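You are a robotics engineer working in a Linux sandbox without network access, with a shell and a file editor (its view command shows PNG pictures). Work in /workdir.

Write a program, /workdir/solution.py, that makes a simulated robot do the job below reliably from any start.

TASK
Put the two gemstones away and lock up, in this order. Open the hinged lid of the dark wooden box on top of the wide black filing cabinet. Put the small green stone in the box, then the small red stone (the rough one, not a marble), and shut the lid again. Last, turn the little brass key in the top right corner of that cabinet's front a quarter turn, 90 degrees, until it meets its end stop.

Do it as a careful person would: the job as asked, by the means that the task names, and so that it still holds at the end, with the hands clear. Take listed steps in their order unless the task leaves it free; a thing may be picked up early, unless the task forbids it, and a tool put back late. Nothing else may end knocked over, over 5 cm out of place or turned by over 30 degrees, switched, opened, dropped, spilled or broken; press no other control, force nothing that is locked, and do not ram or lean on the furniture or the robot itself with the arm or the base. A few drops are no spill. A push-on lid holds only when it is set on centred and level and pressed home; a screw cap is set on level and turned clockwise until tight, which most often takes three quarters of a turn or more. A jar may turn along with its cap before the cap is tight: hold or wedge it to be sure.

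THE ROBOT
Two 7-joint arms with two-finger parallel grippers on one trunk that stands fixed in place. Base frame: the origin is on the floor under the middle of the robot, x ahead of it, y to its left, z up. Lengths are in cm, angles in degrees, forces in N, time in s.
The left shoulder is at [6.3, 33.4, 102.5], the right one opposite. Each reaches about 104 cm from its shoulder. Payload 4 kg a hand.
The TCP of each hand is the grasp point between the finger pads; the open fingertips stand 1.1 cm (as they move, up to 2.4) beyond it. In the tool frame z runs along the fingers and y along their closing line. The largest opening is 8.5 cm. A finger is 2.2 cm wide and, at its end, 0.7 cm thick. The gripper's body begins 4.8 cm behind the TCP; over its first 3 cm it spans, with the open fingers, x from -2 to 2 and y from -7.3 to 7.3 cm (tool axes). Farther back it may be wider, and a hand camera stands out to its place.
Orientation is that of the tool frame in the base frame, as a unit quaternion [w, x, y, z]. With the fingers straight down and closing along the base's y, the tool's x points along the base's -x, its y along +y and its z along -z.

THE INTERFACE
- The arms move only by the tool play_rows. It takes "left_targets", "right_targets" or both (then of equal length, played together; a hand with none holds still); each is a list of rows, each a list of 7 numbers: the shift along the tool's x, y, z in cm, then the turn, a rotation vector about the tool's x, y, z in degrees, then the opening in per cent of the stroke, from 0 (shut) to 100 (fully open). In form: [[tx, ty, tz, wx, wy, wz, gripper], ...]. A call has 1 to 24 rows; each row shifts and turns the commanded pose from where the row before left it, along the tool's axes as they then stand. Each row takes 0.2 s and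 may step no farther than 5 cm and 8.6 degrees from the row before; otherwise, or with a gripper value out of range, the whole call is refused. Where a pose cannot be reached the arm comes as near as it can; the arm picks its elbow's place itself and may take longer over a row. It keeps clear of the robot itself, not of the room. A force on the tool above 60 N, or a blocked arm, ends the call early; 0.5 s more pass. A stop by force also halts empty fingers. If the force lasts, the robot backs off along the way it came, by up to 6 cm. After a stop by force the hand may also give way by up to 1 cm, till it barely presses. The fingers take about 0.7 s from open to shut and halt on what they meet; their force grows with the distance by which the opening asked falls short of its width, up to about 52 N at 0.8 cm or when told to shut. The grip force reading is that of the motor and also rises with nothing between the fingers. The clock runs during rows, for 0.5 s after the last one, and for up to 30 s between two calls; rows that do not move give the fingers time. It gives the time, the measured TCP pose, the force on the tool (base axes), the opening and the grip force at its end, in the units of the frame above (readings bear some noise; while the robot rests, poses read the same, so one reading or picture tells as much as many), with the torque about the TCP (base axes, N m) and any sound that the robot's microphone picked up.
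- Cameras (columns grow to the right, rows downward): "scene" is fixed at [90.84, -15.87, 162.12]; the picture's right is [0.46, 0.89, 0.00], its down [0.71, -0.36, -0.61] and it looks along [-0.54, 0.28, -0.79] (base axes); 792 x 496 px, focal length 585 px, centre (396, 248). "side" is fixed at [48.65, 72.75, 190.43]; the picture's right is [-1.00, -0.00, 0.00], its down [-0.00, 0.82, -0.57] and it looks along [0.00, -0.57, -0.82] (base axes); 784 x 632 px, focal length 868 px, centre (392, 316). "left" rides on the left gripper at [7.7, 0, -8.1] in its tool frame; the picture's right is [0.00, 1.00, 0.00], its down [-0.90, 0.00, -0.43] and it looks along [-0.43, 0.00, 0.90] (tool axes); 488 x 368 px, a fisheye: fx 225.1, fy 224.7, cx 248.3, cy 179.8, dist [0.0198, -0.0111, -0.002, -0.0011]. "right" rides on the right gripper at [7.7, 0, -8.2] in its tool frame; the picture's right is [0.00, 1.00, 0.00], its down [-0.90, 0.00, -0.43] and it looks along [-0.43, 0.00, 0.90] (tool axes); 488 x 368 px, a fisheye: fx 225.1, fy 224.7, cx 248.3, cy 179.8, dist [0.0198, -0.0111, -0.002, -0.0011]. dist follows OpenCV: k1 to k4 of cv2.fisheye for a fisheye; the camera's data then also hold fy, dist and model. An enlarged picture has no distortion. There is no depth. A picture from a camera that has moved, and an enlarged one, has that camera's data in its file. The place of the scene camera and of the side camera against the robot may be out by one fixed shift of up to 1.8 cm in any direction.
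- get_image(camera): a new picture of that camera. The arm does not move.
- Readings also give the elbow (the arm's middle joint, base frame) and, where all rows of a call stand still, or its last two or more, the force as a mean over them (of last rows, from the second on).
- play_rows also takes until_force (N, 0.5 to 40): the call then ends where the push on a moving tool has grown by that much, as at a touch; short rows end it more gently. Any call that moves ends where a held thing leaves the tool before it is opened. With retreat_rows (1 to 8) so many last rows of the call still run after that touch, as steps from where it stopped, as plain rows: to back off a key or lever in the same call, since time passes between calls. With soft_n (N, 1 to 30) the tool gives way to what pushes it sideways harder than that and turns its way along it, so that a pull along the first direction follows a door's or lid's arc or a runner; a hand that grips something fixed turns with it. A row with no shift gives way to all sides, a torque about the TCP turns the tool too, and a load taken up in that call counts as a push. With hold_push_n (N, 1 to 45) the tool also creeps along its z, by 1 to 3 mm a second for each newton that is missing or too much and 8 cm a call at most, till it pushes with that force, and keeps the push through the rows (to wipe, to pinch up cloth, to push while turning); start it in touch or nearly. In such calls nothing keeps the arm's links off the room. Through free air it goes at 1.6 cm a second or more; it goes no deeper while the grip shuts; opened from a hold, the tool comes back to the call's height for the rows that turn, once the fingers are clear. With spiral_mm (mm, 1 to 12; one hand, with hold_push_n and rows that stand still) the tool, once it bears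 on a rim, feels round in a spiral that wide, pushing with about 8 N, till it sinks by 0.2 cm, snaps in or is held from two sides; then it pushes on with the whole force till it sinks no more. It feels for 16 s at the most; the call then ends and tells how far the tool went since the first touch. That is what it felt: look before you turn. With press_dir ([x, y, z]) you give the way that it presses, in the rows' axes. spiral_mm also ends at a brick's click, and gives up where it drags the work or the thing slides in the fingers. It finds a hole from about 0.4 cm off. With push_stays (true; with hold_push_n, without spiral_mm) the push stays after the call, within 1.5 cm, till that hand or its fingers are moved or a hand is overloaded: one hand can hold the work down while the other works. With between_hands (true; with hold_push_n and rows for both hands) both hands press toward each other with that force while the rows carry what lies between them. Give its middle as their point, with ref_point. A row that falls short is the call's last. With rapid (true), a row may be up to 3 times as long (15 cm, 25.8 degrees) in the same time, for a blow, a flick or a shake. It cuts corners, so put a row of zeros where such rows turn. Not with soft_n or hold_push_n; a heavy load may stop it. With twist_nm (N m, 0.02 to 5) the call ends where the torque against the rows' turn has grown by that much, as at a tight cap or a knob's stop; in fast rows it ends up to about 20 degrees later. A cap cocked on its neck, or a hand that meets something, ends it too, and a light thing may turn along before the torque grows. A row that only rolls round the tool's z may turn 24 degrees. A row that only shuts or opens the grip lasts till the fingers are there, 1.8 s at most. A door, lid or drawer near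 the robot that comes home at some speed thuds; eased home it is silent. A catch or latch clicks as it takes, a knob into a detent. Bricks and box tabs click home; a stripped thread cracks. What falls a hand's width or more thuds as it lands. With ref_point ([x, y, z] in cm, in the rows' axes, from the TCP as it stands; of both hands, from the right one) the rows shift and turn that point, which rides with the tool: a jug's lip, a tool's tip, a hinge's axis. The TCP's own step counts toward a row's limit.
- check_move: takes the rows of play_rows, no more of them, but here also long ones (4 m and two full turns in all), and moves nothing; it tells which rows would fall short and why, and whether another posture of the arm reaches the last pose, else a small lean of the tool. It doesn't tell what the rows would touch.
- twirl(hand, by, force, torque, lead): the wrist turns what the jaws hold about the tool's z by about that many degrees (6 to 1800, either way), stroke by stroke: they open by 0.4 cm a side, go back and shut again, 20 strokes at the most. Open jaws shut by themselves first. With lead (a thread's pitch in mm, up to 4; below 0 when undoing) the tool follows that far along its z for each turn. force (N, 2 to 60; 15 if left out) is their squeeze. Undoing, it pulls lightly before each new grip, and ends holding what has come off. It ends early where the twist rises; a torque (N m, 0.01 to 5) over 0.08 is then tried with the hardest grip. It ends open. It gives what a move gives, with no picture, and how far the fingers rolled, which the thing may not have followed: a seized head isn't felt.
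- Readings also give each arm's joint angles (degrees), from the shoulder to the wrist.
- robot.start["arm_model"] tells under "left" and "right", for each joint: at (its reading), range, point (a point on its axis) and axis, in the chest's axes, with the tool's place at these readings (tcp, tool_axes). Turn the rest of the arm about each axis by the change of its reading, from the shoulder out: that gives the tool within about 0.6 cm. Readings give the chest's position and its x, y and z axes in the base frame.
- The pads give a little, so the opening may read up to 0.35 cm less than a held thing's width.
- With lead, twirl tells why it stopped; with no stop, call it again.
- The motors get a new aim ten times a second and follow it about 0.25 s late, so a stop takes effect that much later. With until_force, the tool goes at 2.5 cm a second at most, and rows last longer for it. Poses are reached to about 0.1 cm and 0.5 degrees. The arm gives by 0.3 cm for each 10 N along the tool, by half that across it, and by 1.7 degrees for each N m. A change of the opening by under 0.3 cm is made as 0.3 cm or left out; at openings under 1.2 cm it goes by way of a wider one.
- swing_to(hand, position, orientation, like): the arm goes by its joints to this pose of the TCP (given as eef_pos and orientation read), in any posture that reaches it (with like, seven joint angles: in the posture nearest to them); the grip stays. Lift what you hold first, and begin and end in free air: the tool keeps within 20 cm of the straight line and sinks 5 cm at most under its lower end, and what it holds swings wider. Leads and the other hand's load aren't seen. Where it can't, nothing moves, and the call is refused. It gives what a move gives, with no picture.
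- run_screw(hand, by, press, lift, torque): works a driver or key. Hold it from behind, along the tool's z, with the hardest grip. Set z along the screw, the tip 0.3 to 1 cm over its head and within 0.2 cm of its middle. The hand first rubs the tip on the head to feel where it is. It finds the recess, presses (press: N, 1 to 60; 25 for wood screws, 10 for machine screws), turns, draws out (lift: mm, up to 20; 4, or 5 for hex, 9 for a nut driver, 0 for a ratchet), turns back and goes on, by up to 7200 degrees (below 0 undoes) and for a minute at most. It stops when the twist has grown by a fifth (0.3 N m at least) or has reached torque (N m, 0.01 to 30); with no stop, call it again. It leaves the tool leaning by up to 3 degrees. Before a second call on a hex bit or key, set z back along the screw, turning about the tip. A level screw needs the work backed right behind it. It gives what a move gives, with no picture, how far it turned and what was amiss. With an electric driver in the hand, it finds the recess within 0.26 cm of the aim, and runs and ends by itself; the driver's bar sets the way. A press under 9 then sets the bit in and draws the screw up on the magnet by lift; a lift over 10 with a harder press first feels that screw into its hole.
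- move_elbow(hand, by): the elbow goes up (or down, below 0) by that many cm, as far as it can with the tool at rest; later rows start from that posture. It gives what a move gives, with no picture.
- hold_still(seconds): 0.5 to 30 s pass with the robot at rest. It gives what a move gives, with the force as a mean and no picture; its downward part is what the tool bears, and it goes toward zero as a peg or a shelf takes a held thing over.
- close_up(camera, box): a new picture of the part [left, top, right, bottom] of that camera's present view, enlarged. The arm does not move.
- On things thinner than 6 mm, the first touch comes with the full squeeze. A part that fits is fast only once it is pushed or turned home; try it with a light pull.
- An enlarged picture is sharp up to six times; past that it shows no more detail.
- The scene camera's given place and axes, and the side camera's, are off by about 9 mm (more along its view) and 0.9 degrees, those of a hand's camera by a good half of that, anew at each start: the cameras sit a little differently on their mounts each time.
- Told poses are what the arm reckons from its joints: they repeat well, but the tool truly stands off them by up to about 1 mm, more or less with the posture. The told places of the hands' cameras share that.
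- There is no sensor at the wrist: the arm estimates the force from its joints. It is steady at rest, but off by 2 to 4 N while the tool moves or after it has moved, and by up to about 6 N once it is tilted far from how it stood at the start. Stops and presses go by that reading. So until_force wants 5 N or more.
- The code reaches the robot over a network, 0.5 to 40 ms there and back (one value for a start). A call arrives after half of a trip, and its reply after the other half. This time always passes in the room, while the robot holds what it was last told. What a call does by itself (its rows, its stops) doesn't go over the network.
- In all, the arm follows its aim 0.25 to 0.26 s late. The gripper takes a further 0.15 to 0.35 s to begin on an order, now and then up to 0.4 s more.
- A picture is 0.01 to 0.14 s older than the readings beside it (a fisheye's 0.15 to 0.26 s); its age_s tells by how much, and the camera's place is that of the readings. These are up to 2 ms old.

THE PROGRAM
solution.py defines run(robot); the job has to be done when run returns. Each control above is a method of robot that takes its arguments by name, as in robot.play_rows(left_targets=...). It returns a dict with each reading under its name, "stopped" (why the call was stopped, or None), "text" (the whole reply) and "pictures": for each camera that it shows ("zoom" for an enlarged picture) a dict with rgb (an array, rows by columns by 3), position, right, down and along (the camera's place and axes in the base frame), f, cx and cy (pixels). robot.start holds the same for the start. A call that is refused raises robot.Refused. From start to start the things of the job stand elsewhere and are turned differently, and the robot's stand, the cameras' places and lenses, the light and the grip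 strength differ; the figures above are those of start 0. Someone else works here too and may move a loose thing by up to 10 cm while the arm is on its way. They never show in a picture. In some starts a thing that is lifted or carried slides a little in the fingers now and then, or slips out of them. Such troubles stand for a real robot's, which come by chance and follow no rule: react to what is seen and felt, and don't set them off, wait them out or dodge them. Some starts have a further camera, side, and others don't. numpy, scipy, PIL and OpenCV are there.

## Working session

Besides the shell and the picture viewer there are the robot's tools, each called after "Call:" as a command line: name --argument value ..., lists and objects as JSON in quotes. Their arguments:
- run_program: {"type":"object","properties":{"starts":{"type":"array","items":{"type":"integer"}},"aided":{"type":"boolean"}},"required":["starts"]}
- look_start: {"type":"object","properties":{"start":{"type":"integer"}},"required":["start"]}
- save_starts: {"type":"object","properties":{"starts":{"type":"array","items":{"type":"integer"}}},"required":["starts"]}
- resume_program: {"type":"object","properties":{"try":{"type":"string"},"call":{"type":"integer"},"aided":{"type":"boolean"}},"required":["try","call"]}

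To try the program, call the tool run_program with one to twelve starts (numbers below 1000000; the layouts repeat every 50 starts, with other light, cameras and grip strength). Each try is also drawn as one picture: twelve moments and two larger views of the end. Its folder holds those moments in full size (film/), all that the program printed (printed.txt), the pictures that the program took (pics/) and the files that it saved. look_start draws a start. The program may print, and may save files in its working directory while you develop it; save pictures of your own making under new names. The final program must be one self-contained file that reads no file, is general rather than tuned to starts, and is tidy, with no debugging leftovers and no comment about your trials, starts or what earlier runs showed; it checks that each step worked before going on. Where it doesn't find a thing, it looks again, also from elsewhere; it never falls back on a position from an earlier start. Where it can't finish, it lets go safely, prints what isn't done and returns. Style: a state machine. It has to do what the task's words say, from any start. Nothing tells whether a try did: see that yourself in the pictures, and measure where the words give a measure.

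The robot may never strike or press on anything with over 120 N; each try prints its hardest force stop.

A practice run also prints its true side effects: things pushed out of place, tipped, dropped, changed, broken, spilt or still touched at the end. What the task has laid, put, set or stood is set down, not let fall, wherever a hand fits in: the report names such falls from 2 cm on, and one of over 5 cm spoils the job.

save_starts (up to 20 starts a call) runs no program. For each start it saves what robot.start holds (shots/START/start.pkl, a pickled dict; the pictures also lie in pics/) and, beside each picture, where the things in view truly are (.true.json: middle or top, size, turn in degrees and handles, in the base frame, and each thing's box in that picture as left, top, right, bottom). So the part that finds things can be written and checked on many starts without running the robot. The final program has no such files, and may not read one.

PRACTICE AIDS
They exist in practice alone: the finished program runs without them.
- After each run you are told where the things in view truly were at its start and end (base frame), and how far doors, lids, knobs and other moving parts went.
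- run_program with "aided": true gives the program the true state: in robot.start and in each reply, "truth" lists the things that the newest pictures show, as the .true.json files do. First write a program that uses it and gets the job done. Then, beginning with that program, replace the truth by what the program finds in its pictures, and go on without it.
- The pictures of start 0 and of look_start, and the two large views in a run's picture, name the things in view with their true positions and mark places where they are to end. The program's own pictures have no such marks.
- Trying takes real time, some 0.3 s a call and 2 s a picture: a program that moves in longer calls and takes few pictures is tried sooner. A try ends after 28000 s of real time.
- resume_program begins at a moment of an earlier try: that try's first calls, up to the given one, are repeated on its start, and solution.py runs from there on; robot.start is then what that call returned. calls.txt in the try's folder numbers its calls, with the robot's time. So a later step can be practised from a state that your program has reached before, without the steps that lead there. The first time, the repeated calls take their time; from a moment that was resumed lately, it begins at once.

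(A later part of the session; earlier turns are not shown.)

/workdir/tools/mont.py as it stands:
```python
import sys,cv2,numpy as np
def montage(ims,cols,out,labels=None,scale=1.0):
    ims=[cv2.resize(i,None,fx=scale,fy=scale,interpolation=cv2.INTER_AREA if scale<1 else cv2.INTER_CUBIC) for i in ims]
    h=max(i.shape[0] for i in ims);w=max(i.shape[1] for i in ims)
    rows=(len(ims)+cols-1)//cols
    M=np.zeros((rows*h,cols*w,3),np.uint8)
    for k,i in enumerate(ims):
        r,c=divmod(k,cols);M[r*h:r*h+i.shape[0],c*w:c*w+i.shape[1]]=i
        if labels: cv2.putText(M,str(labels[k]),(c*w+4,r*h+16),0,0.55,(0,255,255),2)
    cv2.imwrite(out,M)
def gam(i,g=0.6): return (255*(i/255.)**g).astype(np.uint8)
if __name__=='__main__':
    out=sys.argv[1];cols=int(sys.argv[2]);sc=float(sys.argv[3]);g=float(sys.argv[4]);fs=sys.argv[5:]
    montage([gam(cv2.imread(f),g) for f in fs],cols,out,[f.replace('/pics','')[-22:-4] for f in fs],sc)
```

```bash
cd /workdir; cat src/40_finding.py; cat tools/dev.py tools/lg.sh tools/lids.py
```

```text
# ---------------------------------------------------------------- finding the things

BRIGHT, RED, YELLOW = range(3)


def standing(values, height=CABINET_HEIGHT):
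    """Upright frames from rows of x, y and heading."""
    values = np.asarray(values, float)
    return shift(values[..., :3] * [1, 1, 0] + height * Z) @ spin(Z, values[..., 2])


def ramp(values, low, high):
    return np.clip((values - low) / (high - low), 0, 1)


def disc(diameter):
    return cv2.getStructuringElement(cv2.MORPH_ELLIPSE, (int(diameter) | 1,) * 2)


def opened(image, shape):
    return cv2.morphologyEx(image.astype(np.float32), cv2.MORPH_OPEN, shape)


def peaks(scores, count, apart):
    """The highest local maxima of a map, as (row, column)."""
    scores = scores.astype(np.float32)
    found = np.argwhere((scores >= cv2.dilate(scores, np.ones((apart, apart)))) & (scores > 0))
    return [tuple(spot) for spot in found[np.argsort(-scores[tuple(found.T)])[:count]]]


def carry(frames, edges):
    """Edges, given by their ends, carried by one frame or by many."""
    return apply(frames, edges.reshape(-1, 3)).reshape(frames.shape[:-2] + edges.shape)


def in_sight(view, edges, blocks=()):
    return view.sees(np.linspace(edges[:, 0], edges[:, 1], 3), blocks).all(0)


def over_top(cabinet, height, step, rim=0.0):
    """A raster over the free part of the cabinet's top."""
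    return plane(cabinet, np.arange(-rim, CABINET_DEPTH - TRAY_DEPTH + 1, step),
                 np.arange(-rim, CABINET_WIDTH + 0.5, step), height)


def find_cabinet(views):
    """The top's front right corner, from the dark cabinet's outline against the floor and the wall."""
    low, far, wide = -CABINET_HEIGHT, CABINET_DEPTH - TRAY_DEPTH, CABINET_WIDTH
    edges = pieces([[(0, 0, 0), (0, wide, 0)], [(0, 0, 0), (far, 0, 0)], [(0, 0, 0), (0, 0, low)],
                    [(0, 0, low), (0, wide, low)], [(0, 0, low), (far, 0, low)]], 8)
    middles, outward = edges.mean(1), np.repeat([Z - X, Z - Y, -X - Y, -2 * (X + Z), -2 * (Y + Z)], 8, axis=0)
    x, y = grid(np.arange(35, 80, 0.7), np.arange(-45, 10, 0.7))
    corners, score = np.stack([x, y, np.full(len(x), CABINET_HEIGHT)], -1)[:, None], 0
    for view in views:
        inner, outer = (view.at(view.soft_tones[..., BRIGHT], corners + middles + k * outward) for k in (-1.2, 1.2))
        seen = view.sees(corners + middles + outward) & view.sees(corners + middles - outward)
        score = score + (np.tanh((outer - inner) / 0.3) * seen).sum(-1)

    def outlines(values):
        body = block_between(standing(values), (0, 0, low), (CABINET_DEPTH, wide, 0)).grown(-0.2)
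        shown = [(view, edges[in_sight(view, carry(standing(values), edges), [body])]) for view in views]
        return [(view.tones, lambda trial, view=view, some=some: view.project(carry(standing(trial), some)))
                for view, some in shown]

    best = score.argmax()
    values, agreeing = fit_edges(outlines, [x[best], y[best], 0], [1.5, 1.5, 1.5], (5, 3, 2), contrast=0.2)
    return standing(values) if agreeing > 0.15 else None


def box_from(values):
    return Box(standing(values), values[..., 3])


def box_values(box):
    return np.array([*box.frame[:2, 3], heading_of(box.frame), box.angle])


def box_evidence(views, values):
    """How much the pictures look like a box with each of these places, headings and lid angles."""
    boxes = box_from(values)
    lids = boxes.lid_frame() @ shift(LID_MIDDLE)
    square = np.array([[-1, -1, 1], [1, -1, 1], [1, 1, 1], [-1, 1, 1], [-1, -1, 1.0]])
    square = pieces(np.stack([square[:-1], square[1:]], 1), 2)
    edges = np.concatenate([carry(lids, square * LID_HALF), carry(lids, square[:6] * LID_HALF * [1, 1, -1]),
                            carry(boxes.frame, square[:6] * [BOX_HALF, BOX_HALF, BOX_HEIGHT])], 1)
    wood = apply(lids, plane(np.eye(4), *[np.linspace(-5.5, 5.5, 4)] * 2).reshape(-1, 3))
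    tabs = apply(boxes.lid_frame(), TAB_MIDDLE + 0.15 * X)
    total = 0
    for view in views:
        steps = edge_steps(view.soft_tones, view.project(edges), 2.5 if view.lens is not None else 7)
        total = (total + 2 * (np.tanh(steps / 0.15) * view.sees(edges.mean(-2))).mean(-1)
                 + (np.tanh((view.at(view.soft_tones[..., RED], wood) - 0.03) / 0.08) * view.sees(wood)).mean(-1)
                 + 0.7 * ramp(view.at(view.soft_tones[..., YELLOW], tabs), 0.04, 0.2) * view.sees(tabs))
    return total / len(views)


def shown_edges(view, box):
    """The edges of the body, the lid and the tab that a view shows, each in its block's frame."""
    solid = [block.grown(-0.04 - 0.6 * max(block.rounding)) for block in box.blocks()]
    parts = [pieces(block.edges(view.eye, outline_only=count == 1), count) for block, count in zip(box.blocks(), (4, 7, 1))]
    if box.angle > 20:
        inner = pieces([[(BOX_HALF - BOX_WALL, y, BOX_HEIGHT / 2) for y in (-5.4, 5.4)]], 4)
        parts[0] = np.concatenate([parts[0], *carry(spin(Z, np.arange(0, 360, 90.0)), inner)])
    return [edges[in_sight(view, carry(block.frame, edges), solid)] for block, edges in zip(box.blocks(), parts)]


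def edge_pixels(view, parts, values, slip=(0, 0, 0)):
    """Where the edges lie in a view whose camera stands off its told place by slip."""
    edges = [carry(block.frame, edges) for block, edges in zip(box_from(values).blocks(), parts)]
    return view.project(np.concatenate(edges, -3), view.pose @ shift(slip))


def shows_tab(view, box):
    return view.sees(apply(box.tab().frame, np.outer([-1, 0, 1], Y)), [box.body(), box.lid()]).all()


def tab_contrast(view, box, values):
    """By how much a tab placed by the values is yellower than what lies round it, if the view shows the box's tab."""
    inner = np.outer([-1, 0, 1], Y)
    outer = pieces(box.tab().grown(0.35).edges(view.eye, outline_only=True), 2).mean(1)
    frames, yellow = box_from(values).tab().frame, view.tones[..., YELLOW]
    contrast = view.at(yellow, apply(frames, inner)).mean(-1) - view.at(yellow, apply(frames, outer)).mean(-1)
    return contrast * shows_tab(view, box)


def colour_score(views, box):
    """How well the colours suit a box: a brass tab on a lid of even, reddish wood."""
    lid, wood = box.lid(), []
    for view in views:
        points = plane(lid.frame, *[np.linspace(-6.3, 6.3, 7)] * 2, 0.8 * np.sign(lid.local(view.eye)[2]))
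        tones = view.at(view.soft_tones, points)[view.sees(points, [box.body().grown(-0.3)])]
        if len(tones) > 7:
            even = np.linalg.norm(tones - np.median(tones, 0), axis=1) < 0.2
            wood.append(np.mean(even * ramp(tones[:, RED] - tones[:, YELLOW], 0, 0.05)))
    brass = [ramp(tab_contrast(view, box, box_values(box)), 0.03, 0.2) for view in views if shows_tab(view, box)]
    return 0.15 * max(brass, default=0.5) + 0.2 * np.mean(wood or 0.5)


def fit_box(views, box, play):
    """Refines a box by the edges of its body, lid and tab; also gives a score, about 1 for a good fit.

    Each camera may stand a little off its told place, the more so the farther it is from the tab.
    """
    def pixels(k, parts, values):
        return edge_pixels(views[k], parts, values[:4], values[4 + 3 * k:7 + 3 * k])

    def outlines(values):
        shown = [shown_edges(view, box_from(values)) for view in views]
        return [(views[k].tones, functools.partial(pixels, k, [body, lid, np.tile(tab, (3, 1, 1))]))
                for k, (body, lid, tab) in enumerate(shown)]

    tab = place_of(box.tab().frame)
    slips = [0.002 * np.linalg.norm(view.eye - tab) * (X + Y) + 0.1 * Z for view in views]
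    reaches = np.geomspace(max(3, play * max(view.scale(tab) for view in views)), 1.5, 3)
    values, agreeing = fit_edges(outlines, np.pad(box_values(box), (0, 3 * len(views))),
                                 np.concatenate([[0.5, 0.5, 2.0, 3.0 if box.angle else 1e-3], *slips]), reaches)
    found = Box(standing(values), values[3] if box.angle else 0.0)
    possible = not box.angle or LID_STAYS[0] < found.angle < LID_STAYS[1]
    return found, possible * (agreeing + colour_score(views, found))


def fit_rough_box(views, guess):
    """As fit_box, from values that may be out by a few cm, and by quarter turns if the lid is shut."""
    def rate(values):
        return -box_evidence(views, values)

    values = refine(rate, guess, [1, 1, 5, 8 * (guess[3] > 0)], rounds=5, count=60)[0][0]
    turns = values + np.outer([0] if guess[3] else [0, 90, 180, 270], [0, 0, 1, 0])
    return fit_box(views, box_from(turns[rate(turns).argmin()]), 0.5)


def nearby_boxes(views, box, play=1.5):
    """Places near a box's that suit the views: first its tab is placed, then the box is swung about the tab."""
    shown = [shown_edges(view, box) for view in views]

    def rate(values, parts):
        total = 0
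        for view, edges in zip(views, shown):
            total = total + np.tanh(tab_contrast(view, box, values) / 0.15)
            edges = [some if wanted else some[:0] for some, wanted in zip(edges, parts)]
            if sum(map(len, edges)):
                width = max(1.5, 0.15 * view.scale(place_of(box.tab().frame)))
                total = total + 2 * np.tanh(edge_steps(view.tones, edge_pixels(view, edges, values), width) / 0.15).mean(-1)
        return total

    steps = np.linspace(-play, play, 25)
    moved = box_values(box) + np.stack(grid(steps, steps, [0], [0]), -1)
    scores = rate(moved, (False, True, True)) - 0.15 * len(views) * np.linalg.norm(moved - box_values(box), axis=1) / play
    for row, column in peaks(scores.reshape(25, 25) + 9, 3, 3):
        values = moved[25 * row + column]
        swung = values + np.stack(grid([0], [0], np.arange(-6, 6.1, 1), np.arange(-9, 9.1, 1) if box.angle else [0]), -1)
        swung[:, :2] += (place_of(box_from(values).tab().frame) - place_of(box_from(swung).tab().frame))[:, :2]
        yield box_from(swung[rate(swung, (True, True, True)).argmax()])


def best_fit(fits):
    return max(fits, key=lambda fit: fit[1])


def track_box(views, box, earlier=(), angles=()):
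    """The box, if it stands about as given, or with its lid near one of the angles.

    Unless it has been moved since, earlier views of it count too.
    """
    found, score = best_fit([fit_box(views, guess, 0.2) for guess in [box, *nearby_boxes(views, box)]]
                            + [fit_rough_box(views, [*box_values(box)[:3], angle]) for angle in angles])
    if earlier:
        unmoved = best_fit(fit_box([*views, *earlier], guess, 0.2) for guess in (box, found))[0]
        if fit_box(views, unmoved, 0.1)[1] > score - 0.12:
            found = unmoved
    return found if score > (0.58 if found.angle else 0.7) else None


def likely_boxes(views, scene, angle):
    """A few places and headings at which the lid would cover a patch of dark wood."""
    spots = over_top(scene.cabinet, 0, 1.5, rim=-3.0).reshape(-1, 3)
    spots = spots[clearance(spots[:, None] + Z, BOX_HALF - 1, scene.clutter.get("goblet", [])) > 0]
    index, headings = grid(np.arange(len(spots)), np.arange(0, 360 if angle else 90, 12.0))
    trials = np.column_stack([spots[index, :2], headings, np.full(len(index), angle)])
    across, sideways = grid(*[(-9, -5.5, 0, 5.5, 9)] * 2)
    beyond = np.maximum(abs(across), abs(sideways)) > 7
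    points = apply(box_from(trials).lid_frame() @ shift(LID_MIDDLE), np.stack([across, sideways, 0 * across], -1))
    wood = sum(ramp(view.at(view.soft_tones @ np.float32([0, 1, -1]) * view.open, points), 0, 0.08) for view in views)
    scores = wood[:, ~beyond].mean(1) - 0.6 * wood[:, beyond].mean(1)
    for _ in range(8):
        best = trials[scores.argmax()]
        scores[(np.abs((trials - best + 180) % 360 - 180) < [5, 5, 40, 1]).all(1)] = -9
        yield best


def find_box(views, scene, angles):
    """The box anywhere on the top, with its lid near one of these angles."""
    guesses = [guess for angle in angles for guess in likely_boxes(views, scene, angle)]
    guesses += [[*box_values(scene.box)[:3], angle] for angle in angles if scene.box]
    box, score = best_fit(fit_rough_box(views, guess) for guess in guesses)
    return box if score > (0.68 if box.angle else 0.78) else None


def find_goblet(views, scene):
    """The goblet, by the circle of its rim."""
    _, height, radius = GOBLET_PROFILE[-1]
    circle = apply(spin(Z, np.arange(0, 361, 15.0)), radius * X)
    edges = np.stack([circle[:-1], circle[1:]], 1)
    middles, score = over_top(scene.cabinet, height, 0.7).reshape(-1, 3), 0
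    for view in views:
        inner, outer = (view.at(view.soft_tones, middles[:, None] + k * circle) for k in (0.88, 1.17))
        score = score + (np.tanh((inner - outer).sum(-1) / 0.15) * view.sees(middles[:, None] + circle)).mean(-1)
    if score.max() < 0.8:
        return []

    def outlines(values):
        shown = [(view, edges[in_sight(view, edges + values)]) for view in views]
        return [(view.tones, lambda trial, view=view, some=some: view.project(some + trial)) for view, some in shown]

    foot = fit_edges(outlines, middles[score.argmax()], [0.6, 0.6, 0.01], (4, 2, 1.5))[0] - height * Z
    return [Column(foot + low * Z, high - low, radius + 0.1) for low, high, radius in GOBLET_PROFILE]


def find_dish(views, scene):
    """The yellow dish that holds the marbles."""
    points = over_top(scene.cabinet, DISH_HEIGHT - 0.5, 0.3)
    yellow = np.mean([ramp(view.at(view.tones[..., YELLOW] - 0.4 * np.abs(view.tones[..., RED]), points), 0.05, 0.15)
                      * view.sees(points) for view in views], 0)
    score = cv2.filter2D(yellow, -1, disc(23) / 400.0)
    spots = peaks(score - 0.22, 1, 9)
    return [Column(points[spot] - Z * (DISH_HEIGHT - 0.5), DISH_HEIGHT, DISH_RADIUS) for spot in spots]


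def colour_share(stone, tones, seen, step):
    return ramp(tones[..., RED], *stone.tint) * seen


def rock_share(stone, tones, seen, step):
    """The bare rock of a stone that lies upside down: mottled grey, with no brass or other colour next to it."""
    coloured = blur(np.maximum(tones[..., RED], tones[..., YELLOW]), 0.12 / step) > 0.13
    grey = cv2.erode((seen & ~coloured).astype(np.uint8), disc(1.9 / step), borderValue=0)
    down, across = np.gradient(blur(tones[..., BRIGHT], 0.13 / step), step) * grey
    a, b, c = (blur(product, 0.45 / step) for product in (down * down, down * across, across * across))
    mottling = np.sqrt(np.maximum((a + c) / 2 - np.hypot((a - c) / 2, b), 0))
    return ramp(mottling, 0.08, 0.2)


def spot_stone(views, stone, points, shown, step, upturned):
    """The place in a raster that most looks like the stone, if there is one; upturned is how to tell its rock."""
    for share in [colour_share] + [upturned] * (stone.on_rock and stone.handled and upturned is not None):
        shares = [share(stone, view.at(view.tones, points), shown(view), step) for view in views]
        scores = np.sort([blur(each.astype(np.float32), 0.9 / step) for each in shares], 0)
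        spots = peaks((scores[-1] > 0.35) * scores[-3:].sum(0), 1, 3)
        if spots:
            return points[spots[0]] + Z * (STONE_HEIGHT / 2 - 1.3)
    return None


def find_stone(views, scene, stone):
    """The middle of a stone that lies on the cabinet's top, outside the dish and the box."""
    points = over_top(scene.cabinet, 1.3, 0.25)
    free = clearance(points[..., None, :], 0.2, scene.clutter.get("dish", [])) > 0
    blocks = [scene.box.body().grown(0.3), scene.box.lid().grown(0.3)]
    return spot_stone(views, stone, points, lambda view: free & view.sees(points, blocks), 0.25, None)


def find_stowed(views, box, stone):
    """The middle of a stone that lies in the open box."""
    inner = np.arange(-6.2, 6.21, 0.1)
    points, screens = plane(box.frame, inner, inner, BOX_FLOOR + 1.3), box.walls() + [box.lid()]
    return spot_stone(views, stone, points, lambda view: view.sees(points, screens), 0.1, rock_share)


def stone_outline(view, scene, stone):
    """The outline of a stone that lies about where it was last seen: its colour and the pale rock round that."""
    step = 0.06
    points = plane(shift(stone.middle), *[np.arange(-6, 6, step)] * 2, -0.2)
    tones, seen = view.at(view.tones, points), view.sees(points, [scene.box.body(), scene.box.lid()])
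    seen &= clearance(points[..., None, :], -0.5, scene.clutter.get("dish", [])) > 0
    coloured = blur((ramp(tones[..., RED], *stone.tint) * seen).astype(np.float32), 2.0) > 0.35
    count, labels, sizes, middles = cv2.connectedComponentsWithStats(coloured.astype(np.uint8))
    patch = 1 + sizes[1:, cv2.CC_STAT_AREA].argmax() if count > 1 else None
    if not patch or not 0.2 < sizes[patch, cv2.CC_STAT_AREA] * step ** 2 / (stone.length * stone.width) < 1.6:
        return None
    rows, columns = np.indices(seen.shape)
    radius = np.hypot(columns - middles[patch, 0], rows - middles[patch, 1]) * step
    beside = cv2.morphologyEx(np.where(seen, tones[..., BRIGHT], 9), cv2.MORPH_OPEN, disc(3.0 / step))
    pale = (tones[..., BRIGHT] - beside > 0.13) & (radius < 0.65 * stone.length) & seen & stone.on_rock
    mask = cv2.morphologyEx((pale | (labels == patch)).astype(np.uint8), cv2.MORPH_OPEN, disc(0.4 / step))
    outlines = cv2.findContours(mask, cv2.RETR_EXTERNAL, cv2.CHAIN_APPROX_NONE)[0]
    hull = cv2.convexHull(max(outlines, key=cv2.contourArea))[:, 0]
    return points[hull[:, 1], hull[:, 0]] + 0.2 * Z


def measure_stone(view, scene, stone):
    """A stone's middle and the heading of its long side from close by, or None."""
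    outline = stone_outline(view, scene, stone)
    if outline is None:
        return None
    headings = np.arange(0, 180, 2.0)
    frames = spin(Z, headings)
    local = outline @ frames[:, :3, :3]
    best = np.ptp(local[..., 1], axis=1).argmin()
    return apply(frames[best], (local[best].min(0) + local[best].max(0)) / 2), headings[best]


def fit_key(views, key, play):
    """Refines the key by the edges of its bow; also gives the share of them that agree."""
    def key_from(values):
        return Key(standing([*values[:2], heading_of(key.frame)], values[2]), values[3])

    def pixels(view, edges, values):
        return view.project(carry(key_from(values).bow().frame, edges))

    def outlines(values):
        bow, found = key_from(values).bow(), []
        for view, image in zip(views, images):
            edges = pieces([ends for ends in bow.edges(view.eye) if np.ptp(ends[:, 1]) < 0.01], 3)
            found.append((image, functools.partial(pixels, view, edges[in_sight(view, carry(bow.frame, edges))])))
        return found

    images = [view.tones * np.float32([0.6, 0.5, 1.5]) for view in views]
    reaches = np.geomspace(max(3, play * max(view.scale(place_of(key.frame)) for view in views)), 1.5, 4)
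    values, agreeing = fit_edges(outlines, [*place_of(key.frame), key.angle], [0.4, 0.4, 0.4, 10], reaches)
    return key_from(values), agreeing


def track_key(views, key):
    """The key, from several guesses at its angle."""
    fits = [fit_key(views, replace(key, angle=key.angle + turn), play) for turn in (-8, 0, 8) for play in (0.12, 0.3)]
    return best_fit(fits)[0]


def find_key(views, cabinet):
    """The brass that stands out of the top right corner of the cabinet's front."""
    x, y, z = grid([-BOW_OUT], np.arange(0.5, 12, 0.25), np.arange(-8, -0.5, 0.25))
    points = apply(cabinet, np.stack([x, y, z], -1))
    seen = np.array([view.sees(points) for view in views])
    brass = np.array([ramp(view.at(view.soft_tones[..., YELLOW], points), 0.06, 0.3) for view in views])
    scores = (brass * seen).sum(0) / np.maximum(seen.sum(0), 2)
    if scores.max() < 0.25:
        return None
    middle = points[scores > 0.8 * scores.max()].mean(0)
    frame = standing([*middle[:2], heading_of(cabinet)], middle[2])
    key, agreeing = best_fit(fit_key(views, Key(frame, angle), 0.5) for angle in range(0, 91, 18))
    return track_key(views, key) if agreeing > 0.25 else None
import sys,time,pickle,json,glob,os
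sys.path.insert(0,'/workdir/tools')
for _f in sorted(glob.glob('/workdir/src/[0-8]*.py')): exec(compile(open(_f).read(),_f,'exec'))
from mont import montage,gam
np.set_printoptions(precision=2,suppress=True,linewidth=200)
def truth(i):
    T={}
    for f in glob.glob(f'/workdir/shots/{i%50}/pics/*.true.json'):
        for t in json.load(open(f))['things']: T[t['name']]=t
    return T
def true_box(i):
    b=truth(i)['keepsake box']; return Box(shift([*b['centre'][:2],72])@spin(Z,b['yaw']-90.))
def true_cab(i):
    k=truth(i)['filing cabinet key']['pivot']; return shift([k[0]+.6,k[1]-4.2,72])
def meta(i):
    out={}
    for x in pickle.load(open(f'/workdir/runs/008_start{i}/meta.pkl','rb')):
        T=shift(x['pose'][0]); T[:3,:3]=x['pose'][1]; out[x['tag'],x['hand']]=(x['pic'],T,x['gap'])
    return out
SETS=(0,52,103,64,118,69,78,132)
def u8(a,lo=0,hi=255):
    a=np.clip((a-lo)/(hi-lo)*255,0,255).astype(np.uint8)
    return a[...,::-1].copy() if a.ndim==3 else cv2.cvtColor(a,cv2.COLOR_GRAY2BGR)
class Run:
    def __init__(s,d):
        s.raw,s.calls=pickle.load(open(f'/workdir/runs/{d}/views.pkl','rb')); s.cache={}; s.states=[(float(l.split()[0]),l.split()[2]) for l in open(f'/workdir/runs/{d}/log.txt') if len(l.split())==3 and l.split()[2].isupper()]
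    def state(s,t): return [n for u,n in s.states if u<t][-1]
    def carry(s,t): return s.state(t) in('STOW_STONE','SURVEY','INSPECT')
    def view(s,i):
        if i not in s.cache:
            p,a,k,t=s.raw[i]; k=dict(k,loaded=True) if len(a)==4 and 1.9<a[2]<3.15 and s.carry(t) else k; p=dict(p); p['rgb']=cv2.imdecode(p['rgb'],1) if p['rgb'].ndim<3 else p['rgb']
            v=View(p,*a,**k); v.t=t; v.idx=i; s.cache[i]=v
        return s.cache[i]
    def un(s,x):
        if isinstance(x,tuple) and len(x)==2 and isinstance(x[1],dict) and isinstance(x[0],str): return globals()[x[0]](**{k:s.un(v) for k,v in x[1].items()})
        if isinstance(x,dict): return {k:s.un(v) for k,v in x.items()}
        if isinstance(x,list): return [s.un(v) for v in x]
        return x
    def args(s,n):
        name,t,a,tr=s.calls[n]; a=list(a)
        a[0]=[s.view(i) for i in a[0]] if isinstance(a[0],list) else s.view(a[0])
        return [a[0]]+[s.un(x) for x in a[1:]]
    def truth(s,n): return s.calls[n][3]
    def tbox(s,n):
        T=s.truth(n); b=T['keepsake box']; l=T.get('keepsake box lid')
        return Box(shift([*b['centre'][:2],72])@spin(Z,b['yaw']-90.),float(l['now']) if l else 0.)
def img(v,g=0.6,s=1):
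    im=u8(255*(np.clip(v.rgb,0,255)/255)**g)
    return cv2.resize(im,None,fx=s,fy=s,interpolation=cv2.INTER_CUBIC) if s!=1 else im
def draw(im,v,edges,c=(0,255,0),s=1):
    for e in np.asarray(edges).reshape(-1,2,3):
        p=(v.project(np.linspace(e[0],e[1],8))+.5)*s-.5
        cv2.polylines(im,[np.round(p.clip(-5000,5000)*8).astype(np.int32)],False,c,1,cv2.LINE_AA,3)
    return im
def drawbox(im,v,b,c=(0,255,0),s=1):
    for bl in (b.body(),b.lid(),b.tab()): draw(im,v,carry(bl.frame,bl.edges(v.eye)),c,s)
    return im
def sheet(ims,name,cols=3,h=None):
    h=h or max(i.shape[0] for i in ims)
    ims=[cv2.resize(i,(int(i.shape[1]*h/i.shape[0]),h),interpolation=cv2.INTER_AREA) if i.shape[0]!=h else i for i in ims]
    rows=[np.hstack(ims[k:k+cols]) for k in range(0,len(ims),cols)]; w=max(r.shape[1] for r in rows)
    cv2.imwrite('/workdir/view/'+name+'.jpg',np.vstack([np.pad(r,((0,0),(0,w-r.shape[1]),(0,0))) for r in rows]),[1,90])
#!/bin/bash
# lg.sh RUN from to : compact log
grep -v -E "plan_look|plan_transit|find_goblet|find_dish|\.swing|calibrate|find_cabinet" /workdir/runs/$1/log.txt | sed -e 's/  */ /g' -e 's/\[ /[/g' -e 's/; the commanded pose.*heard/ heard/' -e 's/; the commanded pose is now the measured one//' | cut -c1-210 | sed -n "$2,$3p"
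import sys,re,glob
for d in sys.argv[1:]:
    L=open(f'/workdir/runs/{d}/log.txt').read().split('\n'); out=[]
    for i,l in enumerate(L):
        if re.search(r'(OPEN|SHUT)_LID',l):
            plans=[]; res=None; before=None; tr=''
            for m in L[i+1:]:
                if 'plan_lid' in m and 'Plan' in m: plans.append((float(re.search(r'c([\d.]+)',m.split('Plan')[1]).group(1))+(' l ' in m),m))
                if 'TROUBLE' in m: tr+=' TROUBLE'
                if 'thud' in m: tr+=' thud'
                if re.search('LOCATE|TURN_KEY|_LID',m): break
                if 'INSPECT' in m: res=0
                if '_box' in m and 'true' in m:
                    t=[float(x) for x in re.search(r'true\[([^\]]*)',m).group(1).split()]
                    if res is None: before=t; tab=re.search(r'tab\[([^\]]*)',m).group(1).split()
                    else: res=t; break
            if plans and res and before:
                c,m=min(plans); h=re.search(r'\((Pinch|Fork).*\) q',m).group(0)
                h=re.sub(r'roll=|pitches=|pivot=\([^)]*\), |[()]|\.0\b|,| q','',h)
                print(d[9:],m.split()[3],f'c{c:.1f}',h,'|',before[3],'->',res[3],'moved',[round(a-b,1) for a,b in zip(res[:3],before)],'tab',*tab,tr)
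```

```bash
cd /workdir; grep -n -E "STOW|PICK|TROUBLE|LOCATE" runs/013_start52/log.txt | head -30; echo; awk '/PICK_STONE/{c++} c==1' runs/013_start52/log.txt | sed -e 's/  */ /g' | cut -c1-220 | head -50
```

```text
60:  80.2 #52 LOCATE_STONE
67:  86.9 #56 PICK_STONE
82: 103.0 #67 STOW_STONE
86: 105.7 #68 TROUBLE the right arm was stopped on its way (stopped (right hand): the held thing left the tool; the commanded pose is now the measured one)
96: 111.8 #74 LOCATE_STONE
118: 136.1 #90 TROUBLE the green stone is not in sight
127: 140.4 #95 LOCATE_STONE
150: 166.5 #112 TROUBLE the green stone is not in sight
159: 170.7 #117 LOCATE_STONE
182: 197.3 #134 TROUBLE the green stone is not in sight
191: 201.4 #139 LOCATE_STONE
215: 229.2 #155 TROUBLE the green stone is not in sight
224: 233.3 #160 LOCATE_STONE
246: 256.1 #176 TROUBLE the green stone is not in sight

 86.9 #56 PICK_STONE
 86.9 #56 plan_pick r Plan c6.4 gap5.5 ((448.0), (-10)) q[39. 64. -5. 39. 11. 84. 44.] green 0.5s 
 86.9 #56 plan_stow r Plan c0.8 gap2.8 0.03348203654165598 q[ 41. 41. 2. 79. 19. 58. -89.] green 0.7s 
 86.9 #56 plan_pick l Plan c6.6 gap5.5 ((268.0), (10)) q[ 13. 47. -17. 79. 4. 52. 66.] green 0.4s 
 86.9 #56 plan_stow l Plan c1.4 gap2.8 0.07547439755615089 q[32. 45. -6. 68. 3. 55. 3.] green 0.6s 
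 86.9 #56 plan_transit r 1 0.0s 
 91.1 #57 .swing r [56. 5. 87.] dq 0 
 93.2 #58 .swing r [57. 6. 84.] dq 0 
 94.5 #59 .rows r 1 g65 F [-0.7, -0.3, 0.9] T [0.21, -0.06, -0.05] gap 5.48 0.1 
 95.5 #61 find_stone [15] [57.3 4.81 72.92] green true [57.2, 4.6, 72.9] 2.0 0.0s 
 97.0 #62 .rows r 4 g65 F [0.2, 0.7, -0.3] T [-0.09, 0.17, 0.05] gap 5.48 0.0 
 98.9 #63 .rows r 7 g65 F [0.1, 2.2, 0.2] T [-0.31, 0.03, 0.04] gap 5.48 0.1 
 99.9 #65 find_stone [16] [57.3 4.81 72.92] green true [57.2, 4.6, 72.9] 2.0 0.0s 
 101.5 #66 .rows r 1 g0 F [-0.2, 1.7, 4.1] T [-0.42, 0.09, -0.1] gap 3.13 53.1 
 103.0 #67 .rows r 5 g0 F [-0.2, 1.5, -0.9] T [-0.33, -0.01, 0.14] gap 3.09 52.6 
 103.0 #67 STOW_STONE
 103.0 #67 plan_stow r Plan c0.7 gap3.1 0.007955681993034596 q[ 25. 59. -8. 39. 4. 97. 112.] green 0.6s 
 103.0 #67 plan_transit r 3 0.8s 
 105.7 #68 .swing r [69. 8. 91.] dq 12 stopped (right hand): the held thing left the tool; the commanded pose is now the measured one
 105.7 #68 TROUBLE the right arm was stopped on its way (stopped (right hand): the held thing left the tool; the commanded pose is now the measured one)
 105.7 #68 RECOVER
 106.7 #69 INSPECT
 106.7 #69 plan_look r Plan c3.0 gap0.0 18 q[27. 35. -2. 58. -2. 82. 34.] 0.1s 
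 106.7 #69 plan_transit r 1 0.0s 
 109.0 #70 .swing r [ 57. -4. 105.] dq 1 
 110.8 #71 .rows r 1 g100 F [-2.0, 1.1, -1.6] T [-0.14, -0.23, -0.2] gap 8.53 0.1 
 111.8 #74 track_box [17] Box true[57.1 -5.4 91.9 96.7] err[0. 0.3 0. 0.9] tab[-0.04 -0.03 -0.07] 1.8s score [1.06]
 111.8 #74 find_stowed [18] None green true [18.5, 47.5, 0.9] 111.0 0.0s 
 111.8 #74 find_stowed [19] None red true [69.3, -1.7, 72.9] 0.0 0.0s 
 111.8 #74 LOCATE_STONE
 111.8 #74 plan_look r Plan c4.6 gap0.0 1 q[ 9. 39. -7. 36. -17. 80. 41.] 0.8s 
 111.8 #74 plan_transit r 1 0.0s 
 116.1 #75 .swing r [ 71. -8. 117.] dq 1 
 117.1 #77 find_stone [20] None green true [18.5, 47.5, 0.9] 111.0 0.0s 
 117.1 #77 plan_look r Plan c7.0 gap0.0 1 q[ 43. 47. -9. 43. 23. 71. -42.] 0.3s 
 117.1 #77 plan_transit r 1 0.0s 
 122.3 #78 .swing r [ 62. 14. 104.] dq 1 
 123.3 #80 find_stone [21] None green true [18.5, 47.5, 0.9] 111.0 0.0s 
 123.3 #80 plan_look r Plan c6.6 gap0.0 3 q[ 8. 50. -9. 37. 9. 86. -19.] 0.3s 
 123.3 #80 plan_transit r 1 0.0s 
 125.9 #81 .swing r [ 73. -22. 100.] dq 0 
 126.9 #83 find_stone [22] None green true [18.5, 47.5, 0.9] 111.0 0.1s 
 126.9 #83 plan_look r Plan c6.7 gap0.0 0 q[ 19. 28. -33. 46. 7. 89. 21.] 0.2s 
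 126.9 #83 plan_transit r 1 0.0s 
 130.0 #84 .swing r [ 50. 5. 122.] dq 2 
 131.0 #86 find_stone [23] None green true [18.5, 47.5, 0.9] 111.0 0.1s 
 131.0 #86 plan_look r Plan c7.2 gap0.0 0 q[-25. 6. -27. 95. -31. 52. 56.] 0.3s 
 131.0 #86 plan_transit r 1 0.0s 
 133.1 #87 .swing r [ 53. -6. 119.] dq 0 
 135.1 #88 .swing r [ 55. -19. 116.] dq 3 
```

```bash
cd /workdir; grep -n -E "STOW|PICK|TROUBLE|LOCATE" runs/013_start14/log.txt | head -40; echo; awk '/PICK_STONE/{c++} c>=1' runs/013_start14/log.txt | grep -v plan_look| sed -e 's/  */ /g' | cut -c1-220 | head -150
```

```text
77: 112.2 #67 LOCATE_STONE
85: 119.8 #72 PICK_STONE
97: 133.7 #82 STOW_STONE
102: 137.8 #84 TROUBLE the right arm was stopped on its way (stopped (right hand): the held thing left the tool; the commanded pose is now the measured one)
112: 144.3 #90 LOCATE_STONE
122: 153.0 #96 PICK_STONE
136: 169.5 #106 STOW_STONE
155: 193.1 #121 LOCATE_STONE
163: 201.8 #126 PICK_STONE
175: 217.0 #136 STOW_STONE
181: 222.8 #139 TROUBLE the right arm was stopped on its way (stopped (right hand): the held thing left the tool; the commanded pose is now the measured one)
191: 228.0 #145 LOCATE_STONE
201: 236.6 #151 PICK_STONE
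204: 236.6 #151 TROUBLE neither arm can get there
213: 241.2 #156 LOCATE_STONE
219: 246.6 #159 PICK_STONE
222: 246.6 #159 TROUBLE neither arm can get there
231: 251.2 #164 LOCATE_STONE
237: 255.5 #167 PICK_STONE
240: 255.5 #167 TROUBLE neither arm can get there
249: 259.6 #172 LOCATE_STONE
255: 264.5 #175 PICK_STONE
258: 264.5 #175 TROUBLE neither arm can get there
267: 268.7 #180 LOCATE_STONE
273: 273.8 #183 PICK_STONE
276: 273.8 #183 TROUBLE neither arm can get there

 119.8 #72 PICK_STONE
 119.8 #72 plan_pick r Plan c0.5 gap5.0 ((0.0), (0)) q[ 36. 61. -11. 45. 10. 75. -44.] green 0.3s 
 119.8 #72 plan_stow r Plan c0.9 gap2.8 0.1694875498041611 q[ -0. 64. -44. 42. 32. 68. 21.] green 0.6s 
 119.8 #72 plan_transit r 1 0.0s 
 124.2 #73 .swing r [58. 9. 84.] dq 0 
 125.5 #74 .rows r 1 g59 F [-1.1, 0.1, -0.6] T [-0.14, -0.18, -0.2] gap 5.05 0.0 
 126.5 #76 find_stone [17] [57.92 9.47 72.92] green true [57.8, 9.5, 72.9] 6.0 0.0s 
 127.7 #77 .rows r 3 g59 F [0.4, 0.7, 0.0] T [-0.1, -0.03, -0.17] gap 5.05 0.1 
 129.8 #78 .rows r 8 g59 F [-0.1, -0.2, 1.4] T [0.11, -0.09, -0.25] gap 5.05 0.1 
 130.8 #80 find_stone [18] [57.92 9.47 72.92] green true [57.8, 9.5, 72.9] 6.0 0.0s 
 132.1 #81 .rows r 1 g0 F [0.0, -0.2, 1.6] T [0.11, -0.09, -0.26] gap 2.73 50.6 
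 133.7 #82 .rows r 5 g0 F [-0.4, 0.1, -1.1] T [-0.11, -0.09, -0.21] gap 2.73 50.9 
 133.7 #82 STOW_STONE
 133.7 #82 plan_stow r Plan c1.0 gap2.7 0.06234712549606484 q[ 9. 61. -14. 38. 4. 69. 35.] green 0.6s 
 133.7 #82 plan_transit r 3 0.6s 
 136.5 #83 .swing r [69. 8. 89.] dq 1 
 137.8 #84 .swing r [ 75. -4. 103.] dq 23 stopped (right hand): the held thing left the tool; the commanded pose is now the measured one
 137.8 #84 TROUBLE the right arm was stopped on its way (stopped (right hand): the held thing left the tool; the commanded pose is now the measured one)
 137.8 #84 RECOVER
 138.8 #85 INSPECT
 138.8 #85 plan_transit r 1 0.0s 
 141.1 #86 .swing r [ 73. -5. 112.] dq 0 
 143.3 #87 .rows r 1 g100 F [-2.1, 0.7, -0.9] T [-0.48, -0.31, -0.37] gap 8.53 0.1 
 144.3 #90 track_box [19] Box true[ 77.6 -10.5 5.9 97.2] err[ 0.2 -0.1 -0. 0.6] tab[-0.03 -0.15 -0.05] 1.7s score [0.92]
 144.3 #90 find_stowed [20] None green true [84.8, 15.9, 72.9] 14.0 0.0s 
 144.3 #90 find_stowed [21] None red true [62.8, 6.7, 72.9] -82.0 0.0s 
 144.3 #90 LOCATE_STONE
 144.3 #90 plan_transit r 1 0.0s 
 149.1 #91 .swing r [ 68. 2. 114.] dq 1 
 150.1 #93 find_stone [22] [84.93 16.15 72.92] green true [84.8, 15.9, 72.9] 14.0 0.0s 
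 150.1 #93 plan_transit r 1 0.0s 
 152.0 #94 .swing r [70. 13. 86.] dq 0 
 153.0 #96 measure_stone [23] ([84.95 15.72 72.92], 54.00) green true [84.8, 15.9, 72.9] 14.0 0.0s 
 153.0 #96 find_stone [24] [84.93 15.9 72.92] green true [84.8, 15.9, 72.9] 14.0 0.0s 
 153.0 #96 PICK_STONE
 153.0 #96 plan_pick r Plan c7.7 gap5.0 ((384.0), (40)) q[ 36. 66. 5. 51. 8. 24. -18.] green 0.1s 
 153.0 #96 plan_stow r Plan c0.8 gap2.8 0.01423148674731193 q[ 9. 60. -10. 39. -4. 66. 38.] green 0.7s 
 153.0 #96 plan_pick l Plan c7.9 gap5.0 ((204.0), (-40)) q[26. 59. -2. 67. 55. 40. 90.] green 0.2s 
 153.0 #96 plan_stow l Plan c6.1 gap2.8 0.5969077770065162 q[ 26. 63. 8. 37. -29. 56. 22.] green 2.9s 
 153.0 #96 plan_transit r 1 0.0s 
 159.5 #97 .swing r [79. 13. 82.] dq 0 
 160.8 #98 .rows r 1 g59 F [-1.7, -1.9, -2.0] T [-0.04, -0.55, -0.39] gap 4.99 0.1 
 161.8 #100 find_stone [25] [84.93 15.9 72.92] green true [84.8, 15.9, 72.9] 14.0 0.0s 
 163.2 #101 .rows r 4 g59 F [-1.3, -1.5, -2.1] T [0.04, -0.36, -0.28] gap 4.99 0.0 
 165.2 #102 .rows r 7 g59 F [-2.8, -1.3, -0.1] T [-0.13, -0.34, -0.05] gap 4.99 0.1 
 166.2 #104 find_stone [26] [84.93 15.9 72.92] green true [84.8, 15.9, 72.9] 14.0 0.0s 
 168.0 #105 .rows r 1 g0 F [-1.2, -2.0, -1.1] T [-0.03, -0.2, 0.03] gap 2.55 50.5 
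 169.5 #106 .rows r 5 g0 F [-0.6, -1.5, -2.0] T [0.02, -0.35, -0.24] gap 2.55 0.1 
 169.5 #106 STOW_STONE
 169.5 #106 plan_stow r Plan c0.8 gap2.5 0.028895909296470547 q[21. 61. 1. 34. 7. 72. 23.] green 0.7s 
 169.5 #106 plan_transit r 3 0.8s 
 172.9 #107 .swing r [ 75. 16. 100.] dq 0 
 174.9 #108 .swing r [ 75. 2. 111.] dq 1 
 177.1 #109 .swing r [ 78. -11. 90.] dq 1 
 178.1 #112 track_box [27] Box true[ 77.6 -10.5 5.9 97.2] err[ 0.1 -0.2 -0.4 0.3] tab[-0.02 -0.16 -0.03] 2.2s score [0.65 0.79]
 181.5 #113 .rows r 4 g0 F [-1.1, -1.5, 0.3] T [0.02, -0.04, -0.34] gap 2.55 50.8 
 185.5 #114 .rows r 17 g0 F [-0.6, -0.9, 0.8] T [0.08, -0.09, -0.26] gap 2.55 50.5 stopped in row 17 (right hand): the force on the tool changed by as much as was asked; the
 186.6 #115 .rows r 1 g40 F [-0.5, -0.9, 0.3] T [0.04, -0.07, -0.24] gap 3.45 0.0 
 188.6 #116 .rows r 7 g40 F [0.0, -1.8, -1.1] T [0.06, 0.04, -0.03] gap 3.45 0.0 
 188.6 #116 INSPECT
 188.6 #116 plan_transit r 1 0.0s 
 190.6 #117 .swing r [ 72. -18. 105.] dq 1 
 192.1 #118 .rows r 1 g100 F [0.5, 0.0, -0.3] T [0.06, 0.13, -0.18] gap 8.53 0.1 
 193.1 #121 track_box [28] Box true[ 77.6 -10.5 5.9 97.2] err[0.1 0.1 0.4 0.2] tab[-0.02 0.01 -0.06] 2.1s score [1.01]
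 193.1 #121 find_stowed [29] [ 80.11 -11.94 73.67] green true [80.0, -12.0, 73.7] 24.0 0.0s 
 193.1 #121 find_stowed [30] None red true [62.8, 6.7, 72.9] -82.0 0.0s 
 193.1 #121 LOCATE_STONE
 193.1 #121 plan_transit r 3 0.6s 
 198.0 #122 .swing r [ 62. -10. 102.] dq 1 
 199.6 #123 .swing r [60. 0. 98.] dq 0 
 200.8 #124 .swing r [57. 6. 85.] dq 0 
 201.8 #126 measure_stone [31] ([62.89 6.64 72.92], 100.00) red true [62.8, 6.7, 72.9] -82.0 0.0s 
 201.8 #126 find_stone [32] [62.91 6.71 72.92] red true [62.8, 6.7, 72.9] -82.0 0.0s 
 201.8 #126 PICK_STONE
 201.8 #126 plan_pick r Plan c0.5 gap5.5 ((100.0), (0)) q[36. 66. 5. 34. -4. 80. 67.] red 0.3s 
 201.8 #126 plan_stow r Plan c1.8 gap3.1 0.262318268530789 q[ 5. 64. -11. 32. -10. 76. 48.] red 0.6s 
 201.8 #126 plan_transit r 1 0.0s 
 207.4 #127 .swing r [63. 7. 84.] dq 2 
 208.7 #128 .rows r 1 g65 F [-0.4, -0.2, -0.4] T [0.05, -0.15, -0.17] gap 5.51 0.0 
 209.7 #130 find_stone [33] [62.91 6.96 72.92] red true [62.8, 6.7, 72.9] -82.0 0.0s 
 210.8 #131 .rows r 3 g65 F [-0.6, -0.4, 0.6] T [-0.05, -0.03, -0.21] gap 5.51 0.1 
 213.2 #132 .rows r 8 g65 F [-0.5, -0.7, 0.2] T [-0.09, -0.09, -0.23] gap 5.51 0.1 
 214.2 #134 find_stone [34] [62.91 6.96 72.92] red true [62.8, 6.7, 72.9] -82.0 0.0s 
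 215.5 #135 .rows r 1 g0 F [-0.2, -0.5, 0.5] T [-0.11, -0.08, -0.24] gap 3.13 50.3 
 217.0 #136 .rows r 5 g0 F [-1.5, 0.5, -1.4] T [-0.05, -0.22, -0.27] gap 3.13 50.4 
 217.0 #136 STOW_STONE
 217.0 #136 plan_stow r Plan c1.3 gap3.1 0.14452864453415637 q[ 14. 66. 1. 24. -13. 80. 48.] red 0.7s 
 217.0 #136 plan_transit r 3 0.7s 
 220.1 #137 .swing r [64. 13. 97.] dq 1 
 221.6 #138 .swing r [ 69. 10. 107.] dq 0 
 222.8 #139 .swing r [78. -9. 90.] dq 7 stopped (right hand): the held thing left the tool; the commanded pose is now the measured one
 222.8 #139 TROUBLE the right arm was stopped on its way (stopped (right hand): the held thing left the tool; the commanded pose is now the measured one)
 222.8 #139 RECOVER
 223.8 #140 INSPECT
 223.8 #140 plan_transit r 1 0.0s 
 225.5 #141 .swing r [ 78. -19. 110.] dq 0 
 227.0 #142 .rows r 1 g100 F [0.5, -0.7, -0.9] T [0.1, -0.14, -0.27] gap 8.47 0.1 
 228.0 #145 track_box [35] Box true[ 77.6 -10.5 5.9 97.2] err[0.2 0.1 0.3 0.1] tab[-0.02 0.04 -0.13] 1.8s score [0.95]
 228.0 #145 find_stowed [36] [ 80.22 -11.94 73.67] green true [80.0, -12.1, 73.7] 23.0 0.0s 
 228.0 #145 find_stowed [37] None red true [85.4, -0.2, 72.9] 131.0 0.0s 
 228.0 #145 LOCATE_STONE
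 228.0 #145 plan_transit r 1 0.0s 
 232.2 #146 .swing r [ 69. 5. 102.] dq 1 
 233.2 #148 find_stone [38] [85.39 0.15 72.92] red true [85.4, -0.2, 72.9] 131.0 0.0s 
 233.2 #148 plan_transit r 1 0.0s 
 235.6 #149 .swing r [82. -4. 90.] dq 0 
 236.6 #151 measure_stone [39] ([85.5 -0.1 72.92], 134.00) red true [85.4, -0.2, 72.9] 131.0 0.0s 
 236.6 #151 find_stone [40] [85.39 -0.1 72.92] red true [85.4, -0.2, 72.9] 131.0 0.0s 
 236.6 #151 PICK_STONE
 236.6 #151 plan_pick r None red 0.0s 
 236.6 #151 plan_pick l None red 0.1s 
 236.6 #151 TROUBLE neither arm can get there
 236.6 #151 RECOVER
 237.7 #152 INSPECT
 237.7 #152 plan_transit r 1 0.0s 
 240.2 #153 .swing r [ 78. -19. 110.] dq 1 
 241.2 #156 track_box [41] Box true[ 77.6 -10.5 5.9 97.2] err[0.2 0.1 0.4 0.2] tab[-0.02 0.04 -0.13] 2.0s score [0.93]
 241.2 #156 find_stowed [42] [ 80.14 -11.95 73.67] green true [80.0, -12.1, 73.7] 23.0 0.0s 
 241.2 #156 find_stowed [43] None red true [85.4, -0.2, 72.9] 131.0 0.0s 
 241.2 #156 LOCATE_STONE
 241.2 #156 plan_transit r 1 0.0s 
 245.6 #157 .swing r [82. -4. 90.] dq 0 
 246.6 #159 measure_stone [44] ([85.48 -0.11 72.92], 134.00) red true [85.4, -0.2, 72.9] 131.0 0.0s 
 246.6 #159 find_stone [45] [85.39 -0.1 72.92] red true [85.4, -0.2, 72.9] 131.0 0.0s 
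 246.6 #159 PICK_STONE
 246.6 #159 plan_pick r None red 0.0s 
 246.6 #159 plan_pick l None red 0.1s 
 246.6 #159 TROUBLE neither arm can get there
 246.6 #159 RECOVER
 247.8 #160 INSPECT
 247.8 #160 plan_transit r 1 0.0s 
 250.2 #161 .swing r [ 74. -10. 105.] dq 0 
 251.2 #164 track_box [46] Box true[ 77.6 -10.5 5.9 97.2] err[ 0.1 0.1 -0. 0.1] tab[-0.02 0.06 -0.08] 1.7s score [0.97]
 251.2 #164 find_stowed [47] [ 80.06 -11.91 73.67] green true [80.0, -12.1, 73.7] 23.0 0.0s 
 251.2 #164 find_stowed [48] None red true [85.4, -0.2, 72.9] 131.0 0.0s 
 251.2 #164 LOCATE_STONE
 251.2 #164 plan_transit r 1 0.0s 
 254.5 #165 .swing r [82. -4. 90.] dq 1 
 255.5 #167 measure_stone [49] ([85.51 -0.09 72.92], 132.00) red true [85.4, -0.2, 72.9] 131.0 0.0s 
 255.5 #167 find_stone [50] [85.39 -0.1 72.92] red true [85.4, -0.2, 72.9] 131.0 0.0s 
 255.5 #167 PICK_STONE
 255.5 #167 plan_pick r None red 0.1s 
 255.5 #167 plan_pick l None red 0.1s 
 255.5 #167 TROUBLE neither arm can get there
 255.5 #167 RECOVER
 256.6 #168 INSPECT
 256.6 #168 plan_transit r 1 0.0s 
 258.6 #169 .swing r [ 68. -7. 106.] dq 0 
 259.6 #172 track_box [51] Box true[ 77.6 -10.5 5.9 97.2] err[0.2 0.1 0.3 0.4] tab[-0.02 0.06 -0.07] 2.0s score [0.88]
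 259.6 #172 find_stowed [52] [ 80.01 -11.85 73.67] green true [80.0, -12.1, 73.7] 23.0 0.0s 
```

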